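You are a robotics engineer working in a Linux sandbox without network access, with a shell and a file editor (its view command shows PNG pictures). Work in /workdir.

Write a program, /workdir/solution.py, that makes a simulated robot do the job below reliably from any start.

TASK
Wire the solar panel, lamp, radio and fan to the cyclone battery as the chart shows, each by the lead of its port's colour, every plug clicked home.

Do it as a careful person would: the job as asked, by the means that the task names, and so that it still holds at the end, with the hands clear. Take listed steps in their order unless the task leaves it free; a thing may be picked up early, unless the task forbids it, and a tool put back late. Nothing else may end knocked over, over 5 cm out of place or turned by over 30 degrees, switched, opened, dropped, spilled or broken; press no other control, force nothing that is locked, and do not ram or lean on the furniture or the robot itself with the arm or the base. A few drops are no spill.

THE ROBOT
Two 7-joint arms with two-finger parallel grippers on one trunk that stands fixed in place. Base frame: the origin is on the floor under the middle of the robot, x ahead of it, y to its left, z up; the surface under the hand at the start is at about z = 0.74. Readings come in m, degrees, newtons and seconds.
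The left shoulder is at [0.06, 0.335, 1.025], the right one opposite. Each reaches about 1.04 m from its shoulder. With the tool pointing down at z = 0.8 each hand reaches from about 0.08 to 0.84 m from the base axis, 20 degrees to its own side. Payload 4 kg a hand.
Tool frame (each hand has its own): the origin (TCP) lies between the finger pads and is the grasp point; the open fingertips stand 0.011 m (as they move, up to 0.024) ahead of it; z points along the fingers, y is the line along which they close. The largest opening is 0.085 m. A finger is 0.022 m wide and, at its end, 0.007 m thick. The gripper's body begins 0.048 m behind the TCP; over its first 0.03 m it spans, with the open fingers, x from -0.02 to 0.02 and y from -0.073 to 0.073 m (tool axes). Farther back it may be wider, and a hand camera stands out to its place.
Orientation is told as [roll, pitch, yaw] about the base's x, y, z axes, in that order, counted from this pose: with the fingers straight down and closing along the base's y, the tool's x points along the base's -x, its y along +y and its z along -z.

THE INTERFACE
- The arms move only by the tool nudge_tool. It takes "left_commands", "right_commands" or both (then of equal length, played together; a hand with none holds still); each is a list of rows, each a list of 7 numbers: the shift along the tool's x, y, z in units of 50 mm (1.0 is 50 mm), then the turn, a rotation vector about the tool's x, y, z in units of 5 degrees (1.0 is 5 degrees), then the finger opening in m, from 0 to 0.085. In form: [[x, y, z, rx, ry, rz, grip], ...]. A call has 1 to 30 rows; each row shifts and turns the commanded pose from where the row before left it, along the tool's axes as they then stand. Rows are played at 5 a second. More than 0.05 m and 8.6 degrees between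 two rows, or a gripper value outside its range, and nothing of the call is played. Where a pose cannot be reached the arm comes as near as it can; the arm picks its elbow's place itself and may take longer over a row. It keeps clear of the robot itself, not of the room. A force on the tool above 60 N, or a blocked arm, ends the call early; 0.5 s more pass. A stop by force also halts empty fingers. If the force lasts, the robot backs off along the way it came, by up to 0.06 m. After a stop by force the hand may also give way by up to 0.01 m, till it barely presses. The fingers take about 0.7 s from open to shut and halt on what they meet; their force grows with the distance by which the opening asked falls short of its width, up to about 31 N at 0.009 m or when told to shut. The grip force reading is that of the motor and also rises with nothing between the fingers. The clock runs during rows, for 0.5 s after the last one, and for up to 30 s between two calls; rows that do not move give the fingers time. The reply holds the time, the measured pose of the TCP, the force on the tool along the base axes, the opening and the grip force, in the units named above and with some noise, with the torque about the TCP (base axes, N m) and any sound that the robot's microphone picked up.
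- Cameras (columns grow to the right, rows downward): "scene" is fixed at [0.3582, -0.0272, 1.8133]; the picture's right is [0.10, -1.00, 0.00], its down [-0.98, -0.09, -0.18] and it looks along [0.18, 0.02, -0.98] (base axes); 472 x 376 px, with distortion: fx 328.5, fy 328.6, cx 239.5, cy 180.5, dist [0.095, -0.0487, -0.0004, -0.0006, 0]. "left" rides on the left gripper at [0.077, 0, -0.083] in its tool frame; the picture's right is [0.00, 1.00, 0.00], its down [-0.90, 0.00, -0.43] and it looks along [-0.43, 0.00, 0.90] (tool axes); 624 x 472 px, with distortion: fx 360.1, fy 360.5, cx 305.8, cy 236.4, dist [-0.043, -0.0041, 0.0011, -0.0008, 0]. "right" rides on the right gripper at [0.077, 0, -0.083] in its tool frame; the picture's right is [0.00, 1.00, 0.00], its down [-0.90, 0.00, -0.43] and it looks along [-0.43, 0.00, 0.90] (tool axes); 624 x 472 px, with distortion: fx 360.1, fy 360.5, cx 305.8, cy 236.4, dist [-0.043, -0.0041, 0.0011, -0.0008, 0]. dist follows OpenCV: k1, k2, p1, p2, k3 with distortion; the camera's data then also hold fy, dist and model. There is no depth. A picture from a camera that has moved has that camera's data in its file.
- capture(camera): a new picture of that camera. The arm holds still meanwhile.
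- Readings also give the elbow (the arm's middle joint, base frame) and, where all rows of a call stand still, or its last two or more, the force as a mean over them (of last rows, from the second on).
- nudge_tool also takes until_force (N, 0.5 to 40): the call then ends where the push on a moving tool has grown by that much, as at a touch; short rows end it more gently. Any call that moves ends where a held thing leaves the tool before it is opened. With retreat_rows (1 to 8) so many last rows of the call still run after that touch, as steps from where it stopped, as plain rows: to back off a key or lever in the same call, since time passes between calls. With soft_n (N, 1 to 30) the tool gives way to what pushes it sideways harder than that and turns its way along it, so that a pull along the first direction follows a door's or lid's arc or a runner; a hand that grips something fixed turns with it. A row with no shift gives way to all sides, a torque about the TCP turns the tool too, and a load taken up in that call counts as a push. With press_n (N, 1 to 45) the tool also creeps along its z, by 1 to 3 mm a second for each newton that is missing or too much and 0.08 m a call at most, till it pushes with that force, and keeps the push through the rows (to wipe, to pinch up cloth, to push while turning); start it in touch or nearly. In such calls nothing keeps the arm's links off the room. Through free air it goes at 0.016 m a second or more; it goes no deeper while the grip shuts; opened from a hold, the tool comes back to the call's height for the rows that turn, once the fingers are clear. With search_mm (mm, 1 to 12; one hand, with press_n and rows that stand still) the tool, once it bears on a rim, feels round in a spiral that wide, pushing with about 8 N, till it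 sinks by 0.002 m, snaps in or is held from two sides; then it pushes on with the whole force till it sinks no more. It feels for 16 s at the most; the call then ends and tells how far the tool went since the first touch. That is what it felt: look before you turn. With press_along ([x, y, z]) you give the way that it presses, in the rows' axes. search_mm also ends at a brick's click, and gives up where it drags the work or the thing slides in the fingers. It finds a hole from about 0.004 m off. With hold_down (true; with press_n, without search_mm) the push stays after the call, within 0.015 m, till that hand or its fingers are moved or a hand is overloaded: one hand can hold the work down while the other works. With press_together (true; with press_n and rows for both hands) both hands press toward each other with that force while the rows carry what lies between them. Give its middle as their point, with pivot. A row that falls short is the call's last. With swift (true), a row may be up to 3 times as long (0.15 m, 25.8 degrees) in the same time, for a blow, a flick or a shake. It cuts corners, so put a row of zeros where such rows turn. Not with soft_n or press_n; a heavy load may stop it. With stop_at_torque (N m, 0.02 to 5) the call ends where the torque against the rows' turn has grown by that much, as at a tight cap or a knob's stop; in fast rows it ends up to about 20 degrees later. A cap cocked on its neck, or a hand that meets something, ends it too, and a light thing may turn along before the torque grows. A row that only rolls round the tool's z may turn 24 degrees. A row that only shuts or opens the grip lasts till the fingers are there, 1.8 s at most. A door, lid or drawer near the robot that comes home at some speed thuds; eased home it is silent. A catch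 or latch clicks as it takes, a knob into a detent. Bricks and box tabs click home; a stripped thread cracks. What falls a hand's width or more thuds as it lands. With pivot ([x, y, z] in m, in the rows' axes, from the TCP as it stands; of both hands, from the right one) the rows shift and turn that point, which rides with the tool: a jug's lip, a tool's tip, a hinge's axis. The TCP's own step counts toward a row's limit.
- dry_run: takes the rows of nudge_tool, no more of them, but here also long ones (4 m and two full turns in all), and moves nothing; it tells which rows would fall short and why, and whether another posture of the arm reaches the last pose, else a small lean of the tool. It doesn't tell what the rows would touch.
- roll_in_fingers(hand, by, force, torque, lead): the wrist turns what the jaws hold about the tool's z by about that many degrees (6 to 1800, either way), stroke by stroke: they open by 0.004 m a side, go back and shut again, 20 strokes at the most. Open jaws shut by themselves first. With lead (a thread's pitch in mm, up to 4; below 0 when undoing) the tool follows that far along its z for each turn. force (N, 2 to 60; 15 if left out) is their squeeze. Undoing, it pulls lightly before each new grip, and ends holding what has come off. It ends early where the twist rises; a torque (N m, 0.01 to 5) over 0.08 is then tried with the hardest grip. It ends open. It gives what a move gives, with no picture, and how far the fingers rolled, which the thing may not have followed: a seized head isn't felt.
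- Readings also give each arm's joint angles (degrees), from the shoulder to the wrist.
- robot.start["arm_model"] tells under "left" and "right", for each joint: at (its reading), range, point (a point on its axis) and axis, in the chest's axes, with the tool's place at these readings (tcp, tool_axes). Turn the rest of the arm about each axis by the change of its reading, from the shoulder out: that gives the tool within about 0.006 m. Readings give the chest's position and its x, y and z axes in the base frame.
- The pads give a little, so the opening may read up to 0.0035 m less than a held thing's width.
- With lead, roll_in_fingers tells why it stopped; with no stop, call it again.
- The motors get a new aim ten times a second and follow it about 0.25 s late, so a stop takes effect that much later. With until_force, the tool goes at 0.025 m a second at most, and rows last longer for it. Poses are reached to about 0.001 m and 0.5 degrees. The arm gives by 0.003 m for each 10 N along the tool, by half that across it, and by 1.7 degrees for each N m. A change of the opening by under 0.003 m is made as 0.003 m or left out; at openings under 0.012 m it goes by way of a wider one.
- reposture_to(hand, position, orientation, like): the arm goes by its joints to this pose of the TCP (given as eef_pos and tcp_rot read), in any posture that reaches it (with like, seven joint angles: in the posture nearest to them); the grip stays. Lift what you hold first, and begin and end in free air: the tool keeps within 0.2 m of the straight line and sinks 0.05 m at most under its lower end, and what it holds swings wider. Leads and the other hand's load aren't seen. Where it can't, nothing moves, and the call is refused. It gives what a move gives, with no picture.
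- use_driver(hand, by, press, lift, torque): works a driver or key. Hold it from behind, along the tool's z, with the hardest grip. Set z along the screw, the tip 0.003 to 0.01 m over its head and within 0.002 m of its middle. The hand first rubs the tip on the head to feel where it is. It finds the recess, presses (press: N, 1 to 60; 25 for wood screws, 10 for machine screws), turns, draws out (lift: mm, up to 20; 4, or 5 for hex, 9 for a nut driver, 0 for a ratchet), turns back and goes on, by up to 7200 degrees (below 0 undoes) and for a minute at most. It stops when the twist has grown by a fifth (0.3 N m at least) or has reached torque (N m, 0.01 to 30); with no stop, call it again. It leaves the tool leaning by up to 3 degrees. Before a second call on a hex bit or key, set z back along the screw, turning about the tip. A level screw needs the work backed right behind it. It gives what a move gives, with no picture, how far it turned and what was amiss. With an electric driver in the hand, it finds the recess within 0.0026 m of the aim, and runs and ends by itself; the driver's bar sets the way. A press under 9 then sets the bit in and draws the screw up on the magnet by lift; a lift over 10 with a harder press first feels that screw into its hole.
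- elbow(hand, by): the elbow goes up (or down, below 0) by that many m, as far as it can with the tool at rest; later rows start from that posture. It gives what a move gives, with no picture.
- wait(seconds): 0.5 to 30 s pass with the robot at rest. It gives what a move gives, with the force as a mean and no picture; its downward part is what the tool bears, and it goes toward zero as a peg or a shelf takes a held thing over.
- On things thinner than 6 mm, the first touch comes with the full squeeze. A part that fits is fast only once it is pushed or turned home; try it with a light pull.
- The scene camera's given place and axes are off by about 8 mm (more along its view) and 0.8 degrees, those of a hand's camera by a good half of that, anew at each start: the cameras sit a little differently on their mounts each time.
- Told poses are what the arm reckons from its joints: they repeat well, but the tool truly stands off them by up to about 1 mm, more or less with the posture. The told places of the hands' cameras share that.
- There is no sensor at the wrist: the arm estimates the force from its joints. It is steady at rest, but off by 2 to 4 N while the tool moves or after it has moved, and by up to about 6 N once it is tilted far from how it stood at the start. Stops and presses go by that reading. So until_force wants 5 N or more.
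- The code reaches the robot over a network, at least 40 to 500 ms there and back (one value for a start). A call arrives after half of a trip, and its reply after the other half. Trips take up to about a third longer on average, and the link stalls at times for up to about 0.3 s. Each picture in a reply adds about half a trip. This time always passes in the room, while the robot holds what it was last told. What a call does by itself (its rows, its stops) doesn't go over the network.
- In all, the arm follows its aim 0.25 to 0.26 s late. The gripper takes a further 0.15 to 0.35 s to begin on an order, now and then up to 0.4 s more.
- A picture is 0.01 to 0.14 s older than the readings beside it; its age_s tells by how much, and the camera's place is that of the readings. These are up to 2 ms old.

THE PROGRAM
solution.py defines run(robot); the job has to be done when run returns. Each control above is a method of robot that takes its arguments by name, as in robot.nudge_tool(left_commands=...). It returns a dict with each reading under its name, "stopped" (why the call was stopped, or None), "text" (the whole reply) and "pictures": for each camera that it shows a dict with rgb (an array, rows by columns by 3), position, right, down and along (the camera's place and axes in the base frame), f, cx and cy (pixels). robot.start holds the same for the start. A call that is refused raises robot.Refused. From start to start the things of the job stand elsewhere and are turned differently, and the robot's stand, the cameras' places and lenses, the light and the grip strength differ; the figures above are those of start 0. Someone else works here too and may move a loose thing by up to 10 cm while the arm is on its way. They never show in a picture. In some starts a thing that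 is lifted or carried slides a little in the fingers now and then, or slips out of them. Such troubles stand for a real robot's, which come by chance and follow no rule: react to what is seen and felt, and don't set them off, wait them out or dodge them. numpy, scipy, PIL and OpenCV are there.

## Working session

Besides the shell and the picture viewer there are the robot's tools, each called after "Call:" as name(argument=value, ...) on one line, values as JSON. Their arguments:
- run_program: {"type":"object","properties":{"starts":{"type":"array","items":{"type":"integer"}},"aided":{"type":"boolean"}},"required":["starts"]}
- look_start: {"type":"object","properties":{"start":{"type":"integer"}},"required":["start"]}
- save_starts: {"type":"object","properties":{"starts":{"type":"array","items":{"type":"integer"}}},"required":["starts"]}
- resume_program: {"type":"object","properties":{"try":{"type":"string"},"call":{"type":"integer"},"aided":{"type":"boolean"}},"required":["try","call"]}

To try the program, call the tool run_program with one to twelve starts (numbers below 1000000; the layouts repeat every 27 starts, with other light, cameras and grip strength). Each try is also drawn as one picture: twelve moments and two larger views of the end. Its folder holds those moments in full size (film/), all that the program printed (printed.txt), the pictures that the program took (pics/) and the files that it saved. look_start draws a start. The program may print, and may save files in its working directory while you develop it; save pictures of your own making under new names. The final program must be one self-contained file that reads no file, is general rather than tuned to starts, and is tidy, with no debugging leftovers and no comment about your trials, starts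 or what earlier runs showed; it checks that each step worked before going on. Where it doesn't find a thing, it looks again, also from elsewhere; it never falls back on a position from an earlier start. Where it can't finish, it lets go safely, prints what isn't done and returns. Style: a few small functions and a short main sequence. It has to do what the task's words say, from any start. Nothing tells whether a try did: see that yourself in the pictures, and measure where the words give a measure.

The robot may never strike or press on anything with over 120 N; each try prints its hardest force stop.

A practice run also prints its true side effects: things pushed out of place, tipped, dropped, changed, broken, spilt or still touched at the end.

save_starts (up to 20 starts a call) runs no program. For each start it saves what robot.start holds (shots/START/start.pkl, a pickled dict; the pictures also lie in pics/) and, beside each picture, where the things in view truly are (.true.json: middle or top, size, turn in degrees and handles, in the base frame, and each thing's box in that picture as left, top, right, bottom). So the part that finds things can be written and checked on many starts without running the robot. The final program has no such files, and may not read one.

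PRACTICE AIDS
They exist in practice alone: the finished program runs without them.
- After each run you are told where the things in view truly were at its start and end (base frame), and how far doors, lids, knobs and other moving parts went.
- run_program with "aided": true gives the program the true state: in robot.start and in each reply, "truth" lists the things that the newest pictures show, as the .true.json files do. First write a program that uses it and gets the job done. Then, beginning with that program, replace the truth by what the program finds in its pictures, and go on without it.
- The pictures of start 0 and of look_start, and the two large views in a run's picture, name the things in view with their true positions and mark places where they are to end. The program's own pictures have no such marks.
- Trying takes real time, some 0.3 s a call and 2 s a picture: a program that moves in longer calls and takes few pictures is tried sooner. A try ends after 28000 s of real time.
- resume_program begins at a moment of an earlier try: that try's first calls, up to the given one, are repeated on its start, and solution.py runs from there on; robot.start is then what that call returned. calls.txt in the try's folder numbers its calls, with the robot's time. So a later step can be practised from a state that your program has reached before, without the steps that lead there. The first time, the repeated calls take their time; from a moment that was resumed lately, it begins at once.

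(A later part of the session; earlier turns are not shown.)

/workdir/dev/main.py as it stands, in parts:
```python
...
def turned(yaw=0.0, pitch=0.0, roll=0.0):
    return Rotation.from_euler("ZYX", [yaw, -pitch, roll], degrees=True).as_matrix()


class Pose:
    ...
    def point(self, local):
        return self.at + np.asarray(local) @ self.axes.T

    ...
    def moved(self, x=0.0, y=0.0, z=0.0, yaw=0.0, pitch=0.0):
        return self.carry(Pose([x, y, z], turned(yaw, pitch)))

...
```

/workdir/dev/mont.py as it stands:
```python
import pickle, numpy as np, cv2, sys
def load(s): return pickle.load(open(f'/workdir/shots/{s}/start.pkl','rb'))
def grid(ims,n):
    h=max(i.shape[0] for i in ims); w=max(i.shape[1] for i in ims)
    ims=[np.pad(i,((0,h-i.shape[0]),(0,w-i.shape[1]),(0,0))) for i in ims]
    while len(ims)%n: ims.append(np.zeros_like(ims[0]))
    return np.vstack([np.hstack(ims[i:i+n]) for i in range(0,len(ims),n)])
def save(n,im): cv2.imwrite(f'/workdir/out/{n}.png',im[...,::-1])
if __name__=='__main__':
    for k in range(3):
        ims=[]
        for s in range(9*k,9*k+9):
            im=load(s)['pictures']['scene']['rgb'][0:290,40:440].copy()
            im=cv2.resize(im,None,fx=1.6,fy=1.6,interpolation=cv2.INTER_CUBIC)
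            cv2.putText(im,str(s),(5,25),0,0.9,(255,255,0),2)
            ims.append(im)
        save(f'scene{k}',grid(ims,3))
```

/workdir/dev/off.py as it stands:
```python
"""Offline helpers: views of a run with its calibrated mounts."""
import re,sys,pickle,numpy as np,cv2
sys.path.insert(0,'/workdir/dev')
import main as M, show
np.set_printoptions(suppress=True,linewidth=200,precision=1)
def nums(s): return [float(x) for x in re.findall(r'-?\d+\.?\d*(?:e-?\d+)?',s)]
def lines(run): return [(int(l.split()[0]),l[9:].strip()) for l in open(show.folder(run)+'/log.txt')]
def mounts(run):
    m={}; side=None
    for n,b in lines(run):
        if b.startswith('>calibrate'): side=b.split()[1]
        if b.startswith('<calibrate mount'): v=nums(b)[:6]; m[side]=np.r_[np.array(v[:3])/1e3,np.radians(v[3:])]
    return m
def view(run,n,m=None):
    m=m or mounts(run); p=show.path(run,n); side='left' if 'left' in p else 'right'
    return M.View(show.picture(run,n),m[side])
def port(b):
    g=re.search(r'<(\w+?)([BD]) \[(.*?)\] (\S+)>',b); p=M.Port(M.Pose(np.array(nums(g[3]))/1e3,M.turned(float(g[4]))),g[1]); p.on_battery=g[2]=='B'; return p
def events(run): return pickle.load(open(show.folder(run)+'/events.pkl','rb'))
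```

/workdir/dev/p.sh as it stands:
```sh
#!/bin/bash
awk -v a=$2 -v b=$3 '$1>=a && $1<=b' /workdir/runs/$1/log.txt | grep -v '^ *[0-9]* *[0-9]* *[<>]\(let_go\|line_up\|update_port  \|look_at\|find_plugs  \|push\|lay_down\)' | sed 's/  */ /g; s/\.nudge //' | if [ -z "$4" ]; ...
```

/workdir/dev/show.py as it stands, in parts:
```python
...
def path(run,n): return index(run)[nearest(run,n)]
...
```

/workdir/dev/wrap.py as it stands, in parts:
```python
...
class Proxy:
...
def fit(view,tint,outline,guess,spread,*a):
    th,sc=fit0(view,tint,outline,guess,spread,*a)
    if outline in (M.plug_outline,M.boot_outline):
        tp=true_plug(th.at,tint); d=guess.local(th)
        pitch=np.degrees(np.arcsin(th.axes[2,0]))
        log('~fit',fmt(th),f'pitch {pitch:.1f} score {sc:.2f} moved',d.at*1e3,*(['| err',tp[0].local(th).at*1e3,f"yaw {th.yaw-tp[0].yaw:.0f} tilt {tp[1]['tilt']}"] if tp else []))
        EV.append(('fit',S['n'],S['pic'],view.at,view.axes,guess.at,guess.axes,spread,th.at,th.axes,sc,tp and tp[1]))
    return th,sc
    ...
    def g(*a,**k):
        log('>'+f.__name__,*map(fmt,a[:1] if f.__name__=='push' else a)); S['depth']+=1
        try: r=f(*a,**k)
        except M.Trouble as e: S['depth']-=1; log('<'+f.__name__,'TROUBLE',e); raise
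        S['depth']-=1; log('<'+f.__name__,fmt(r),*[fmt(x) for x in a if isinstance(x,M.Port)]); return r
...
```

View /workdir/out/show.png

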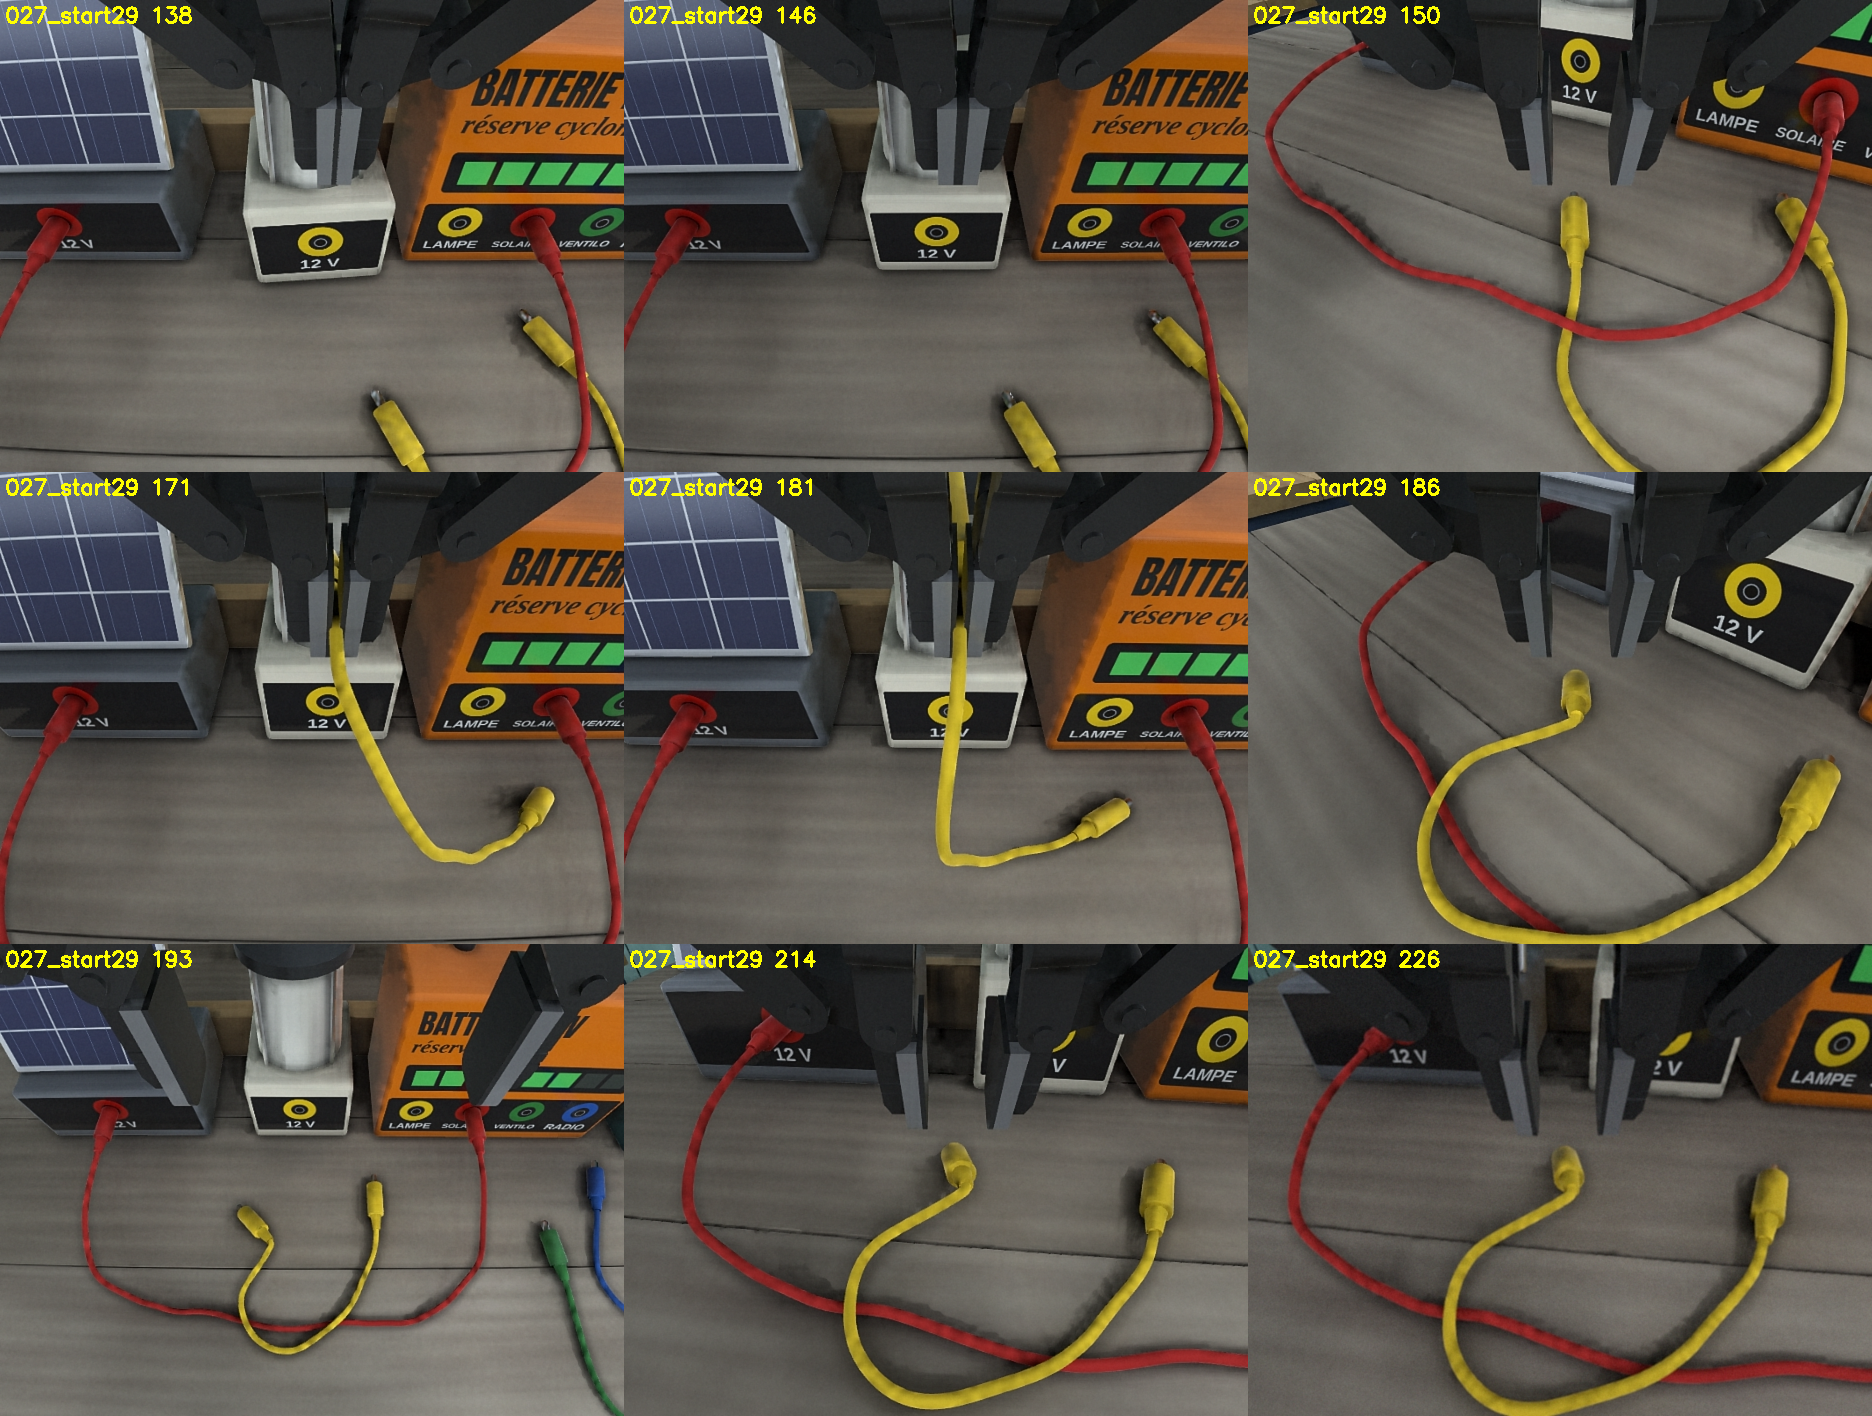

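```bash
cd /workdir/dev; ./p.sh 027_start29 676 703 | grep -v "^[0-9 ]*[<>]\(take\|find_plug\|examine\|fetch\)"; echo; ./p.sh 027_start29 764 784 | grep -v "^[0-9 ]*[<>]\(take\|find_plug\|examine\|fetch\)"; python3 show.py 027_start29 676 703 750 766
```

```text
676 1273 l [475.4 117.8 801. ] [-0.2, -23.9, 0.0] F [-5.7, 1.7, 4.0] w 0.0128 
677 1275 l [478.3 117.5 800.8] [-0.4, -24.0, 0.2] F [-5.2, -0.6, 0.1] w 0.0128 
678 1276 l [478.8 117.6 800.9] [-0.5, -23.8, 0.2] F [-8.8, -0.8, 1.1] w 0.0128 
679 1278 l [479.5 117.7 800.9] [0.0, -24.1, -0.3] F [-13.9, -0.4, 1.6] w 0.0128 
680 1280 l [479.6 117.5 801. ] [-0.1, -23.9, 0.2] F [-2.8, -0.2, -1.5] w 0.0128 
681 1282 l [480.1 117.2 801.3] [-0.1, -23.9, 0.2] F [-0.4, -0.3, -0.3] w 0.0205 
682 1284 l [455.1 118. 792.5] [-0.1, -20.6, -0.3] F [3.9, 0.0, 1.3] w 0.0205 
683 1285 l [450.1 117.3 791.4] [0.1, -19.9, 0.1] F [1.6, 0.6, 1.6] w 0.0205 
684 1287 l [453.5 117.8 791.5] [0.1, -19.8, 0.1] F [-0.1, 1.0, 1.3] w 0.0205 
685 1289 l [452.3 117. 791.6] [0.0, -19.7, -0.1] F [-1.8, -0.9, 2.7] w 0.0068 
686 1290 l [452.3 116.9 791.6] [0.0, -19.4, -0.2] F [-11.2, 0.5, 4.6] w 0.0068 
687 1292 l [453.1 116.2 791. ] [0.0, -19.3, -0.5] F [-19.3, -1.3, 3.1] w 0.0068 
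688 1294 l [453.6 116.1 791.4] [-0.4, -19.0, -0.1] F [-25.6, -1.7, 0.0] w 0.0068 
689 1296 l [454. 116.2 792.3] [0.1, -19.5, -0.4] F [-34.1, -0.9, 0.8] w 0.0068 
690 1298 l [456.2 116.5 793.7] [0.1, -19.4, -0.2] F [-38.1, -1.2, 0.2] w 0.0073 
691 1300 l [458.5 116.7 793.5] [0.0, -19.0, -0.1] F [-41.1, -1.3, 0.3] w 0.0077 
692 1302 l [458.7 117.1 793.4] [-0.1, -19.2, 0.6] F [-41.4, -2.1, 1.1] w 0.0079 
693 1304 l [458.9 118.4 792.9] [0.1, -18.9, 0.6] F [-41.6, -3.5, 2.0] w 0.0079 
694 1306 l [457.8 118.3 791.2] [-0.1, -18.4, 0.9] F [-3.1, -0.8, -2.4] w 0.0073 STOP !! stopped in row 5 (left hand): the arm was blocked; the commanded pose is now the m
695 1308 l [457.8 118.2 791.1] [-0.1, -18.4, 1.0] F [-3.6, -0.5, -1.3] w 0.0073 
695 1308 <insert TROUBLE the plug did not click into the yellow port of the lamp
695 1308 >put_back left <[416. 147.5 767.7] 43.6>
696 1310 l [441.7 119.3 791.4] [0.0, -18.9, 1.3] F [6.8, 1.3, -1.9] w 0.0064 
697 1311 l [432.3 118.9 851.4] [0.0, -18.5, 1.1] F [-0.3, -0.7, -1.5] w 0.0059 
698 1314 l [417.6 147.9 852. ] [-0.3, -20.0, 42.7] F [0.8, -0.5, 0.4] w 0.0 {'until_force': 7} STOP !! heard: thud
699 1317 l [417.5 147.9 794.4] [-0.3, -20.0, 43.1] F [0.2, -1.1, -0.3] w 0.0 {'until_force': 6} STOP
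700 1319 l [414.4 149.8 793.8] [-0.2, -20.0, 43.5] F [-4.5, 2.8, 1.4] w 0.0392 
701 1321 l [404.9 136.8 841.3] [-0.3, -20.0, 43.6] F [1.2, -1.5, -0.3] w 0.04 
701 1321 <put_back None
701 1321 <plug_in TROUBLE the plug did not click into the yellow port of the lamp
701 1321 >plug_in <yellowD [507.9 117.9 782. ] 0.0> 13
702 1323 l [404.5 136.4 850.3] [-0.3, -20.0, 43.6] F [0.1, -2.2, 0.4] w 0.04 
703 1325 l [436.2 117.9 892. ] [-0.1, -15.0, -0.2] F [0.3, -0.1, 0.4] w 0.04 

764 1432 .pic 764_left
764 1432 ~fit <[522.2 5.2 746.5] 0.3> pitch -0.0 score 0.45 moved [4.7 0.4 0. ] | err [ 17.7 -17.1 -34.9] yaw -4 tilt 91
764 1432 ~fit <[540.7 -1.7 746.5] -19.5> pitch 0.0 score 0.30 moved [-2.6 -0.1 -0. ] | err [ 35.6 -25.2 -34.6] yaw -24 tilt 91
764 1432 ~fit <[ 473.3 -122.4 746.5] 134.2> pitch 0.0 score 0.36 moved [-4.2 0.8 0. ] | err [11.8 4.1 -0.5] yaw 12 tilt 90
764 1432 ~fit <[538.2 13.7 746.5] 20.8> pitch -0.1 score 0.30 moved [-2.9 0.6 -0. ] | err [ 34.3 -9.8 -34.6] yaw 17 tilt 91
765 1434 l [364.3 10.1 946.1] [0.4, 0.2, 15.1] F [-0.7, -0.5, -0.3] w 0.0851 
766 1434 .pic 766_left
766 1434 ~fit <[529.7 22.9 746.5] 1.0> pitch 0.0 score 0.45 moved [-0.8 0.2 -0. ] | err [ 26.4 0.1 -34.8] yaw -3 tilt 91
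766 1434 ~fit <[ 501.2 -157. 746.5] -58.1> pitch 0.0 score 0.69 moved [-6.6 1.2 -0. ] | err [-32.3 -1.2 -0.5] yaw -180 tilt 90
766 1434 ~fit <[544.3 35.7 746.5] 28.9> pitch -0.0 score 0.51 moved [-3.5 -0.4 -0. ] | err [ 41.8 11.8 -34.5] yaw 25 tilt 91
766 1434 >make_room <[ 501.2 -157. 746.5] -58.1> <yellowD [507.5 131.3 782. ] -0.1> 7
767 1437 l [ 363.5 10.7 1070.4] [-0.3, -12.4, 0.0] F [-0.7, 0.7, -1.0] w 0.0851 
768 1441 .repos l [ 379.7 550.4 1069.7] [0.0, -0.1, 50.2] F [-0.1, -1.4, -1.9] w 0.0851 
769 1444 .repos r [ 435.6 -119. 1070.4] [-0.1, -11.9, 0.2] F [1.3, -1.6, -1.2] w 0.0 
770 1447 r [ 469.9 -120.7 867.2] [1.2, -2.5, -46.3] F [0.6, -1.5, 0.2] w 0.0196 STOP !! stopped in row 8 (right hand): the force on the tool passed its limit at 68 N (the
770 1447 <make_room TROUBLE the right hand did not get there: stopped in row 8 (right hand): the force on the tool passed its limit at 68 N (the readings are from after t
770 1447 <plug_in TROUBLE the right hand did not get there: stopped in row 8 (right hand): the force on the tool passed its limit at 68 N (the readings are from after the
770 1447 >plug_in <yellowD [507.5 131.3 782. ] -0.1> 15
771 1448 r [ 436.2 -120.5 867.2] [0.9, -2.4, -46.2] F [1.9, -2.1, -1.4] w 0.02 
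772 1451 r [436.3 131.2 891.7] [-0.1, -14.7, 0.0] F [1.8, -2.1, -1.1] w 0.02 
773 1452 r [463.5 131.4 891.8] [0.2, -15.1, -0.1] F [1.9, -1.0, -0.3] w 0.0 
774 1452 .pic 774_right
774 1452 <update_port True <yellowD [507.4 129.6 782. ] -0.0>
775 1454 r [436.2 131.4 891.3] [0.2, -15.1, -0.1] F [3.6, 1.0, -1.1] w 0.0 
776 1456 r [403.6 109.9 947. ] [0.2, -0.2, 0.2] F [0.5, -0.9, -2.6] w 0.0847 
777 1456 .pic 777_right
777 1456 ~fit <[523.5 3.6 746.5] 0.8> pitch -0.0 score 0.47 moved [2.1 0.7 0. ] | err [ 18.9 -18.7 -34.9] yaw -3 tilt 91
777 1456 ~fit <[540.1 -2.2 746.5] -17.7> pitch 0.0 score 0.35 moved [-5.1 -0.3 -0. ] | err [ 35. -25.7 -34.6] yaw -22 tilt 91
777 1456 ~fit <[ 473.1 -124. 746.5] 134.5> pitch -0.0 score 0.33 moved [-3.8 0.7 0. ] | err [10.6 5.1 -0.5] yaw 13 tilt 90
778 1458 r [364.4 8.5 946.2] [-0.2, 0.2, 14.8] F [1.8, -1.1, -1.9] w 0.0847 
779 1458 .pic 779_right
779 1458 ~fit <[529.3 21.4 746.5] 0.9> pitch 0.0 score 0.53 moved [-0.2 0.9 0. ] | err [ 25.9 -1.4 -34.8] yaw -3 tilt 91
779 1458 ~fit <[ 500.2 -157.2 746.5] -58.0> pitch 0.0 score 0.76 moved [-6.7 1.2 -0. ] | err [-31.9 -0.2 -0.5] yaw -180 tilt 90
779 1458 ~fit <[544.2 33.6 746.5] 26.8> pitch -0.0 score 0.40 moved [-2.5 -0.6 -0. ] | err [ 41.6 9.8 -34.5] yaw 23 tilt 91
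779 1458 >make_room <[ 500.2 -157.2 746.5] -58.0> <yellowD [507.4 129.6 782. ] -0.0> 7
780 1461 r [ 364.1 8.6 1069.9] [-0.2, -12.0, 0.0] F [1.4, 0.0, -2.8] w 0.0847 
781 1466 .repos r [ 379.9 -550.5 1069.9] [0.0, -0.1, -50.1] F [0.8, -0.5, -2.3] w 0.0847 
782 1470 .repos l [ 435.7 -50.1 1069.2] [0.1, -12.0, 0.0] F [0.3, -0.2, -1.3] w 0.0851 
783 1473 l [ 436.3 -120.2 850.6] [-0.1, 0.0, -57.7] F [-0.7, -1.6, -0.6] w 0.0851 
784 1474 l [ 444.7 -125.1 844.8] [4.0, -2.5, -56.4] F [-1.8, 0.1, -1.7] w 0.0748 STOP !! stopped in row 3 (left hand): the force on the tool passed its limit at 60 N (the
784 1474 <make_room TROUBLE the left hand did not get there: stopped in row 3 (left hand): the force on the tool passed its limit at 60 N (the readings are from after the
784 1474 <plug_in TROUBLE the left hand did not get there: stopped in row 3 (left hand): the force on the tool passed its limit at 60 N (the readings are from after the s
784 1474 >plug_in <yellowD [507.4 129.6 782. ] -0.0> 16
```

View /workdir/out/show.png

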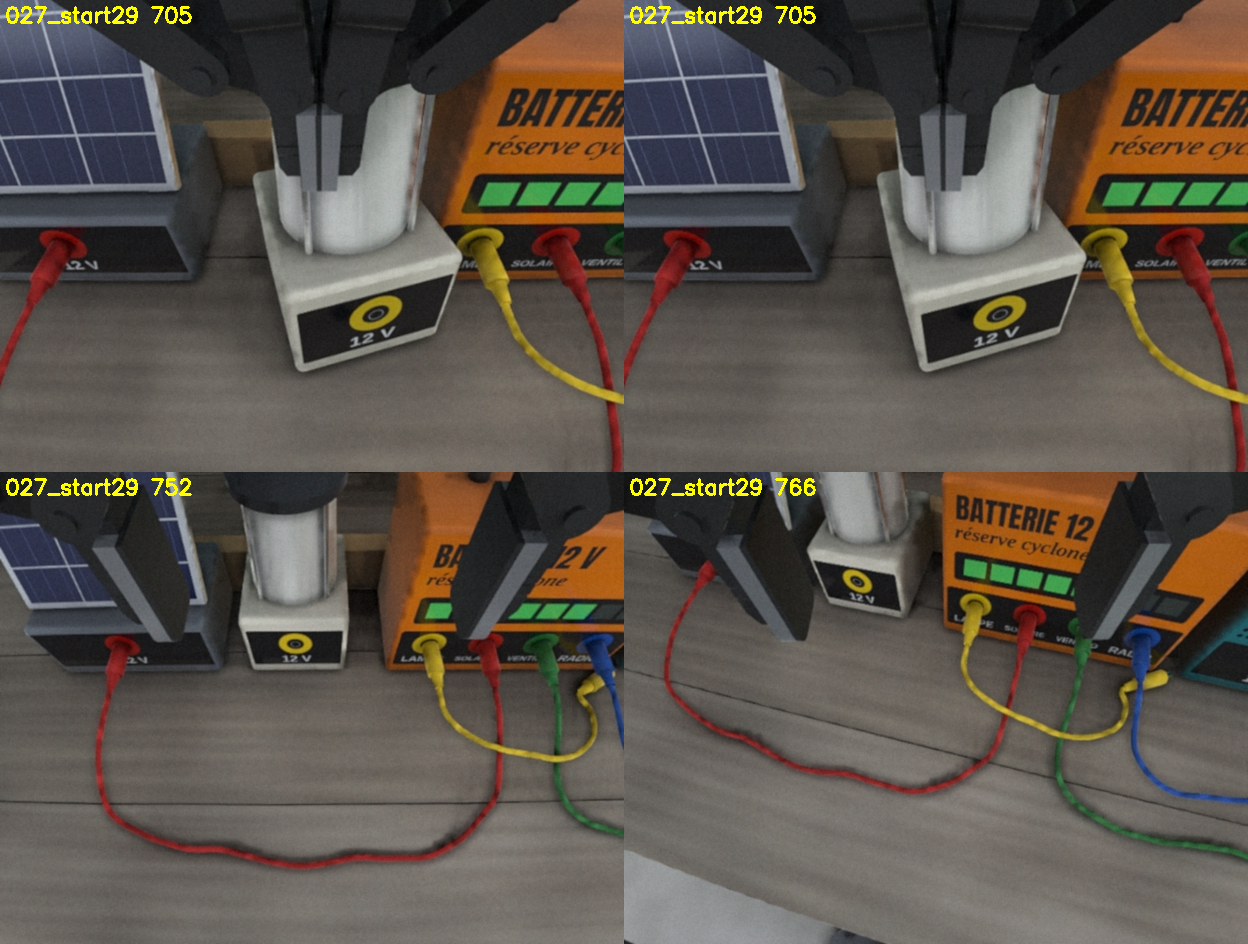

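```bash
cd /workdir/dev; cat > t18.py <<'EOF'
from off import *
import glob,os
rows=[]
def hyp(guess):
    return [guess.moved(z=z,pitch=p) for z,p in ((0,0),(0.006,0),(0,-11),(0,-22))]
for d in sorted(glob.glob('/workdir/runs/02[457]_*')):
    run=os.path.basename(d); L=lines(run); m=mounts(run)
    for i,(n,b) in enumerate(L):
        if b.startswith('>pick'):
            colour=b.split()[-2]; g=nums(b)
            j=next((k for k in range(i,i+12) if L[k][1].startswith('~fit')),None)
            if j is None: continue
            v=nums(L[j][1]); at=np.array(v[:3])/1e3; yaw=v[3]; err=np.array(v[9:12])
            true=at-err/1e3; tyaw=yaw-v[12]; tilt=v[13]
            vw=view(run,L[j][0],m); guess=M.Pose(np.array(g[:3])/1e3,M.turned(g[3]))
            f=[M.fit(vw,colour,M.plug_outline,h,M.LYING if k<2 else (0.01,0.01,0.0005,10,4),(12,6,3,2)) for k,h in enumerate(hyp(guess))]
            sc=np.array([x[1] for x in f]); k=int(np.argmax(sc-[0,.08,.08,.08])); p=f[k][0]
            rows.append((run,L[j][0],colour,k,(true[2]-M.PLUG_Z)*1e3,tilt-90,*sc,np.degrees(np.arcsin(p.axes[2,0])),p.yaw-tyaw,*((p.point([-0.0145,0,0])-M.Pose(true,M.turned(tyaw)).point([-0.0145,0,0]))*1e3)))
for r in rows:
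    if abs(r[4])>1.2 or r[3] or abs(r[5])>2: print(*r[:4],np.round(r[4:6],1).tolist(),np.round(r[6:10],2).tolist(),np.round(r[10:],1).tolist())
e=np.array([max(r[7:10])-r[6] for r in rows if abs(r[4])<1.2 and abs(r[5])<3]); print(len(e),np.percentile(e,[0,5,50,95,100]).round(2).tolist())
EOF
python3 t18.py; sed -n 37,53p wrap.py
```

```text
025_start29 120 red 1 [5.1, 1.0] [0.61, 0.85, 0.68, 0.69] [0.0, 0.2, 1.3, 1.8, 0.9]
025_start29 157 red 1 [6.7, 2.0] [0.63, 0.75, 0.66, 0.63] [0.1, -0.6, 4.4, 1.1, -0.7]
025_start29 198 red 1 [6.4, 5.0] [0.49, 0.7, 0.51, 0.54] [0.0, 0.7, 7.4, -0.6, -0.4]
027_start29 186 yellow 3 [9.7, -19.0] [0.49, 0.55, 0.81, 0.87] [-20.2, 9.2, -1.4, -3.1, -3.0]
027_start29 214 yellow 3 [11.4, -22.0] [0.39, 0.48, 0.77, 0.92] [-22.4, 6.2, -3.7, -1.2, -4.3]
027_start29 226 yellow 3 [11.4, -22.0] [0.4, 0.48, 0.75, 0.86] [-21.5, 6.6, -2.5, -0.6, -5.4]
027_start29 236 yellow 3 [11.2, -22.0] [0.45, 0.53, 0.81, 0.91] [-22.8, 6.2, -4.3, -0.4, -3.8]
027_start29 257 yellow 2 [10.1, -20.0] [0.46, 0.49, 0.87, 0.85] [-17.4, 7.9, -0.7, 0.5, -5.5]
027_start29 507 yellow 3 [11.8, -25.0] [0.33, 0.24, 0.28, 0.65] [-24.0, 9.9, -2.4, -1.1, -4.7]
027_start29 546 yellow 3 [10.3, -22.0] [0.52, 0.53, 0.79, 0.92] [-22.3, 6.4, -2.0, -2.0, -3.8]
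027_start29 568 yellow 3 [10.9, -22.0] [0.52, 0.56, 0.87, 0.98] [-22.6, 6.5, -3.0, -1.9, -3.9]
027_start29 592 yellow 3 [11.2, -22.0] [0.55, 0.52, 0.89, 0.94] [-22.4, 6.2, -2.3, -1.9, -4.6]
027_start29 667 yellow 2 [5.9, -12.0] [0.65, 0.66, 0.93, 0.91] [-11.4, 1.0, -0.1, -1.6, -2.5]
027_start56 111 red 0 [1.3, -3.0] [0.82, 0.79, 0.89, 0.7] [-0.1, 1.0, 1.6, 0.3, -1.3]
027_start68 123 red 0 [1.3, -3.0] [0.98, 0.79, 0.94, 0.67] [-0.1, 1.0, 0.8, 1.1, -1.3]
027_start68 230 yellow 0 [1.3, -3.0] [0.93, 0.71, 0.9, 0.63] [-0.1, 1.0, -0.0, 1.6, -1.3]
178 [-0.18, -0.15, -0.04, 0.02, 0.06]
def true_plug(at,colour=None):
    best=None
    for t in S['truth']:
        if t['name'].endswith(' plug') and (colour is None or t['name'].startswith(colour)):
            R=M.turned(t['yaw']+90,90-t['tilt']); T=M.Pose(np.array(t['centre'])+R[:,0]*.015,R)
            if best is None or np.linalg.norm(T.at-at)<np.linalg.norm(best[0].at-at): best=(T,t)
    return best
fit0=M.fit
def fit(view,tint,outline,guess,spread,*a):
    th,sc=fit0(view,tint,outline,guess,spread,*a)
    if outline in (M.plug_outline,M.boot_outline):
        tp=true_plug(th.at,tint); d=guess.local(th)
        pitch=np.degrees(np.arcsin(th.axes[2,0]))
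        log('~fit',fmt(th),f'pitch {pitch:.1f} score {sc:.2f} moved',d.at*1e3,*(['| err',tp[0].local(th).at*1e3,f"yaw {th.yaw-tp[0].yaw:.0f} tilt {tp[1]['tilt']}"] if tp else []))
        EV.append(('fit',S['n'],S['pic'],view.at,view.axes,guess.at,guess.axes,spread,th.at,th.axes,sc,tp and tp[1]))
    return th,sc
M.fit=fit
```

```bash
cd /workdir/dev; sed -i 's/((0,0),(0.006,0),(0,-11),(0,-22))/((0,0),(0.005,0),(0.004,-10),(0.004,-20))/; s/M.LYING if k<2 else (0.01,0.01,0.0005,10,4)/M.LYING if k<1 else (0.01,0.01,0.003,10,4)/' t18.py; python3 t18.py
```

```text
024_start21 88 red 1 [0.5, 0.0] [0.82, 0.94, 0.94, 0.79] [-2.3, -0.1, -4.1, 0.6, 4.1]
025_start29 120 red 1 [5.1, 1.0] [0.61, 0.88, 0.82, 0.63] [0.1, 0.2, 1.1, 1.9, 1.1]
025_start29 157 red 1 [6.7, 2.0] [0.63, 0.8, 0.61, 0.45] [2.1, -0.5, 4.1, 1.5, -0.4]
025_start29 198 red 1 [6.4, 5.0] [0.49, 0.66, 0.57, 0.58] [0.7, 0.5, 7.4, -0.6, -0.6]
025_start30 78 red 1 [-0.5, 0.0] [0.82, 0.95, 0.94, 0.72] [-1.9, 0.8, -3.2, 1.1, 4.5]
027_start29 186 yellow 3 [9.7, -19.0] [0.49, 0.52, 0.69, 0.88] [-20.1, 9.1, -1.9, -3.5, -2.5]
027_start29 214 yellow 3 [11.4, -22.0] [0.39, 0.51, 0.66, 0.92] [-22.3, 6.2, -4.3, -1.2, -3.8]
027_start29 226 yellow 3 [11.4, -22.0] [0.4, 0.48, 0.75, 0.86] [-21.8, 6.6, -4.1, -0.8, -4.0]
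027_start29 236 yellow 3 [11.2, -22.0] [0.45, 0.52, 0.71, 0.91] [-22.5, 6.2, -4.4, -0.4, -3.8]
027_start29 257 yellow 3 [10.1, -20.0] [0.46, 0.53, 0.78, 0.86] [-21.2, 7.4, -3.0, 0.5, -2.7]
027_start29 507 yellow 3 [11.8, -25.0] [0.33, 0.25, 0.35, 0.88] [-24.2, 8.6, -2.6, -1.3, -4.3]
027_start29 546 yellow 3 [10.3, -22.0] [0.52, 0.53, 0.66, 0.91] [-22.2, 6.3, -2.3, -2.2, -3.4]
027_start29 568 yellow 3 [10.9, -22.0] [0.52, 0.59, 0.83, 0.97] [-22.3, 6.5, -3.1, -2.0, -3.8]
027_start29 592 yellow 3 [11.2, -22.0] [0.55, 0.56, 0.85, 0.95] [-22.2, 6.0, -2.6, -2.3, -4.0]
027_start29 667 yellow 2 [5.9, -12.0] [0.65, 0.78, 0.94, 0.93] [-12.2, 0.9, -1.2, -2.8, -1.0]
027_start56 70 red 1 [0.5, 0.0] [0.87, 0.98, 0.96, 0.89] [-2.1, -0.0, -3.1, 0.4, 4.3]
027_start56 111 red 2 [1.3, -3.0] [0.82, 0.96, 0.97, 0.87] [-8.7, 0.5, -5.4, 0.2, 5.8]
027_start68 123 red 0 [1.3, -3.0] [0.98, 1.0, 0.99, 0.74] [-0.1, 1.0, 0.8, 1.1, -1.3]
027_start68 230 yellow 0 [1.3, -3.0] [0.93, 0.94, 0.89, 0.62] [-0.1, 1.0, -0.0, 1.6, -1.3]
178 [-0.05, -0.02, 0.01, 0.05, 0.13]
```

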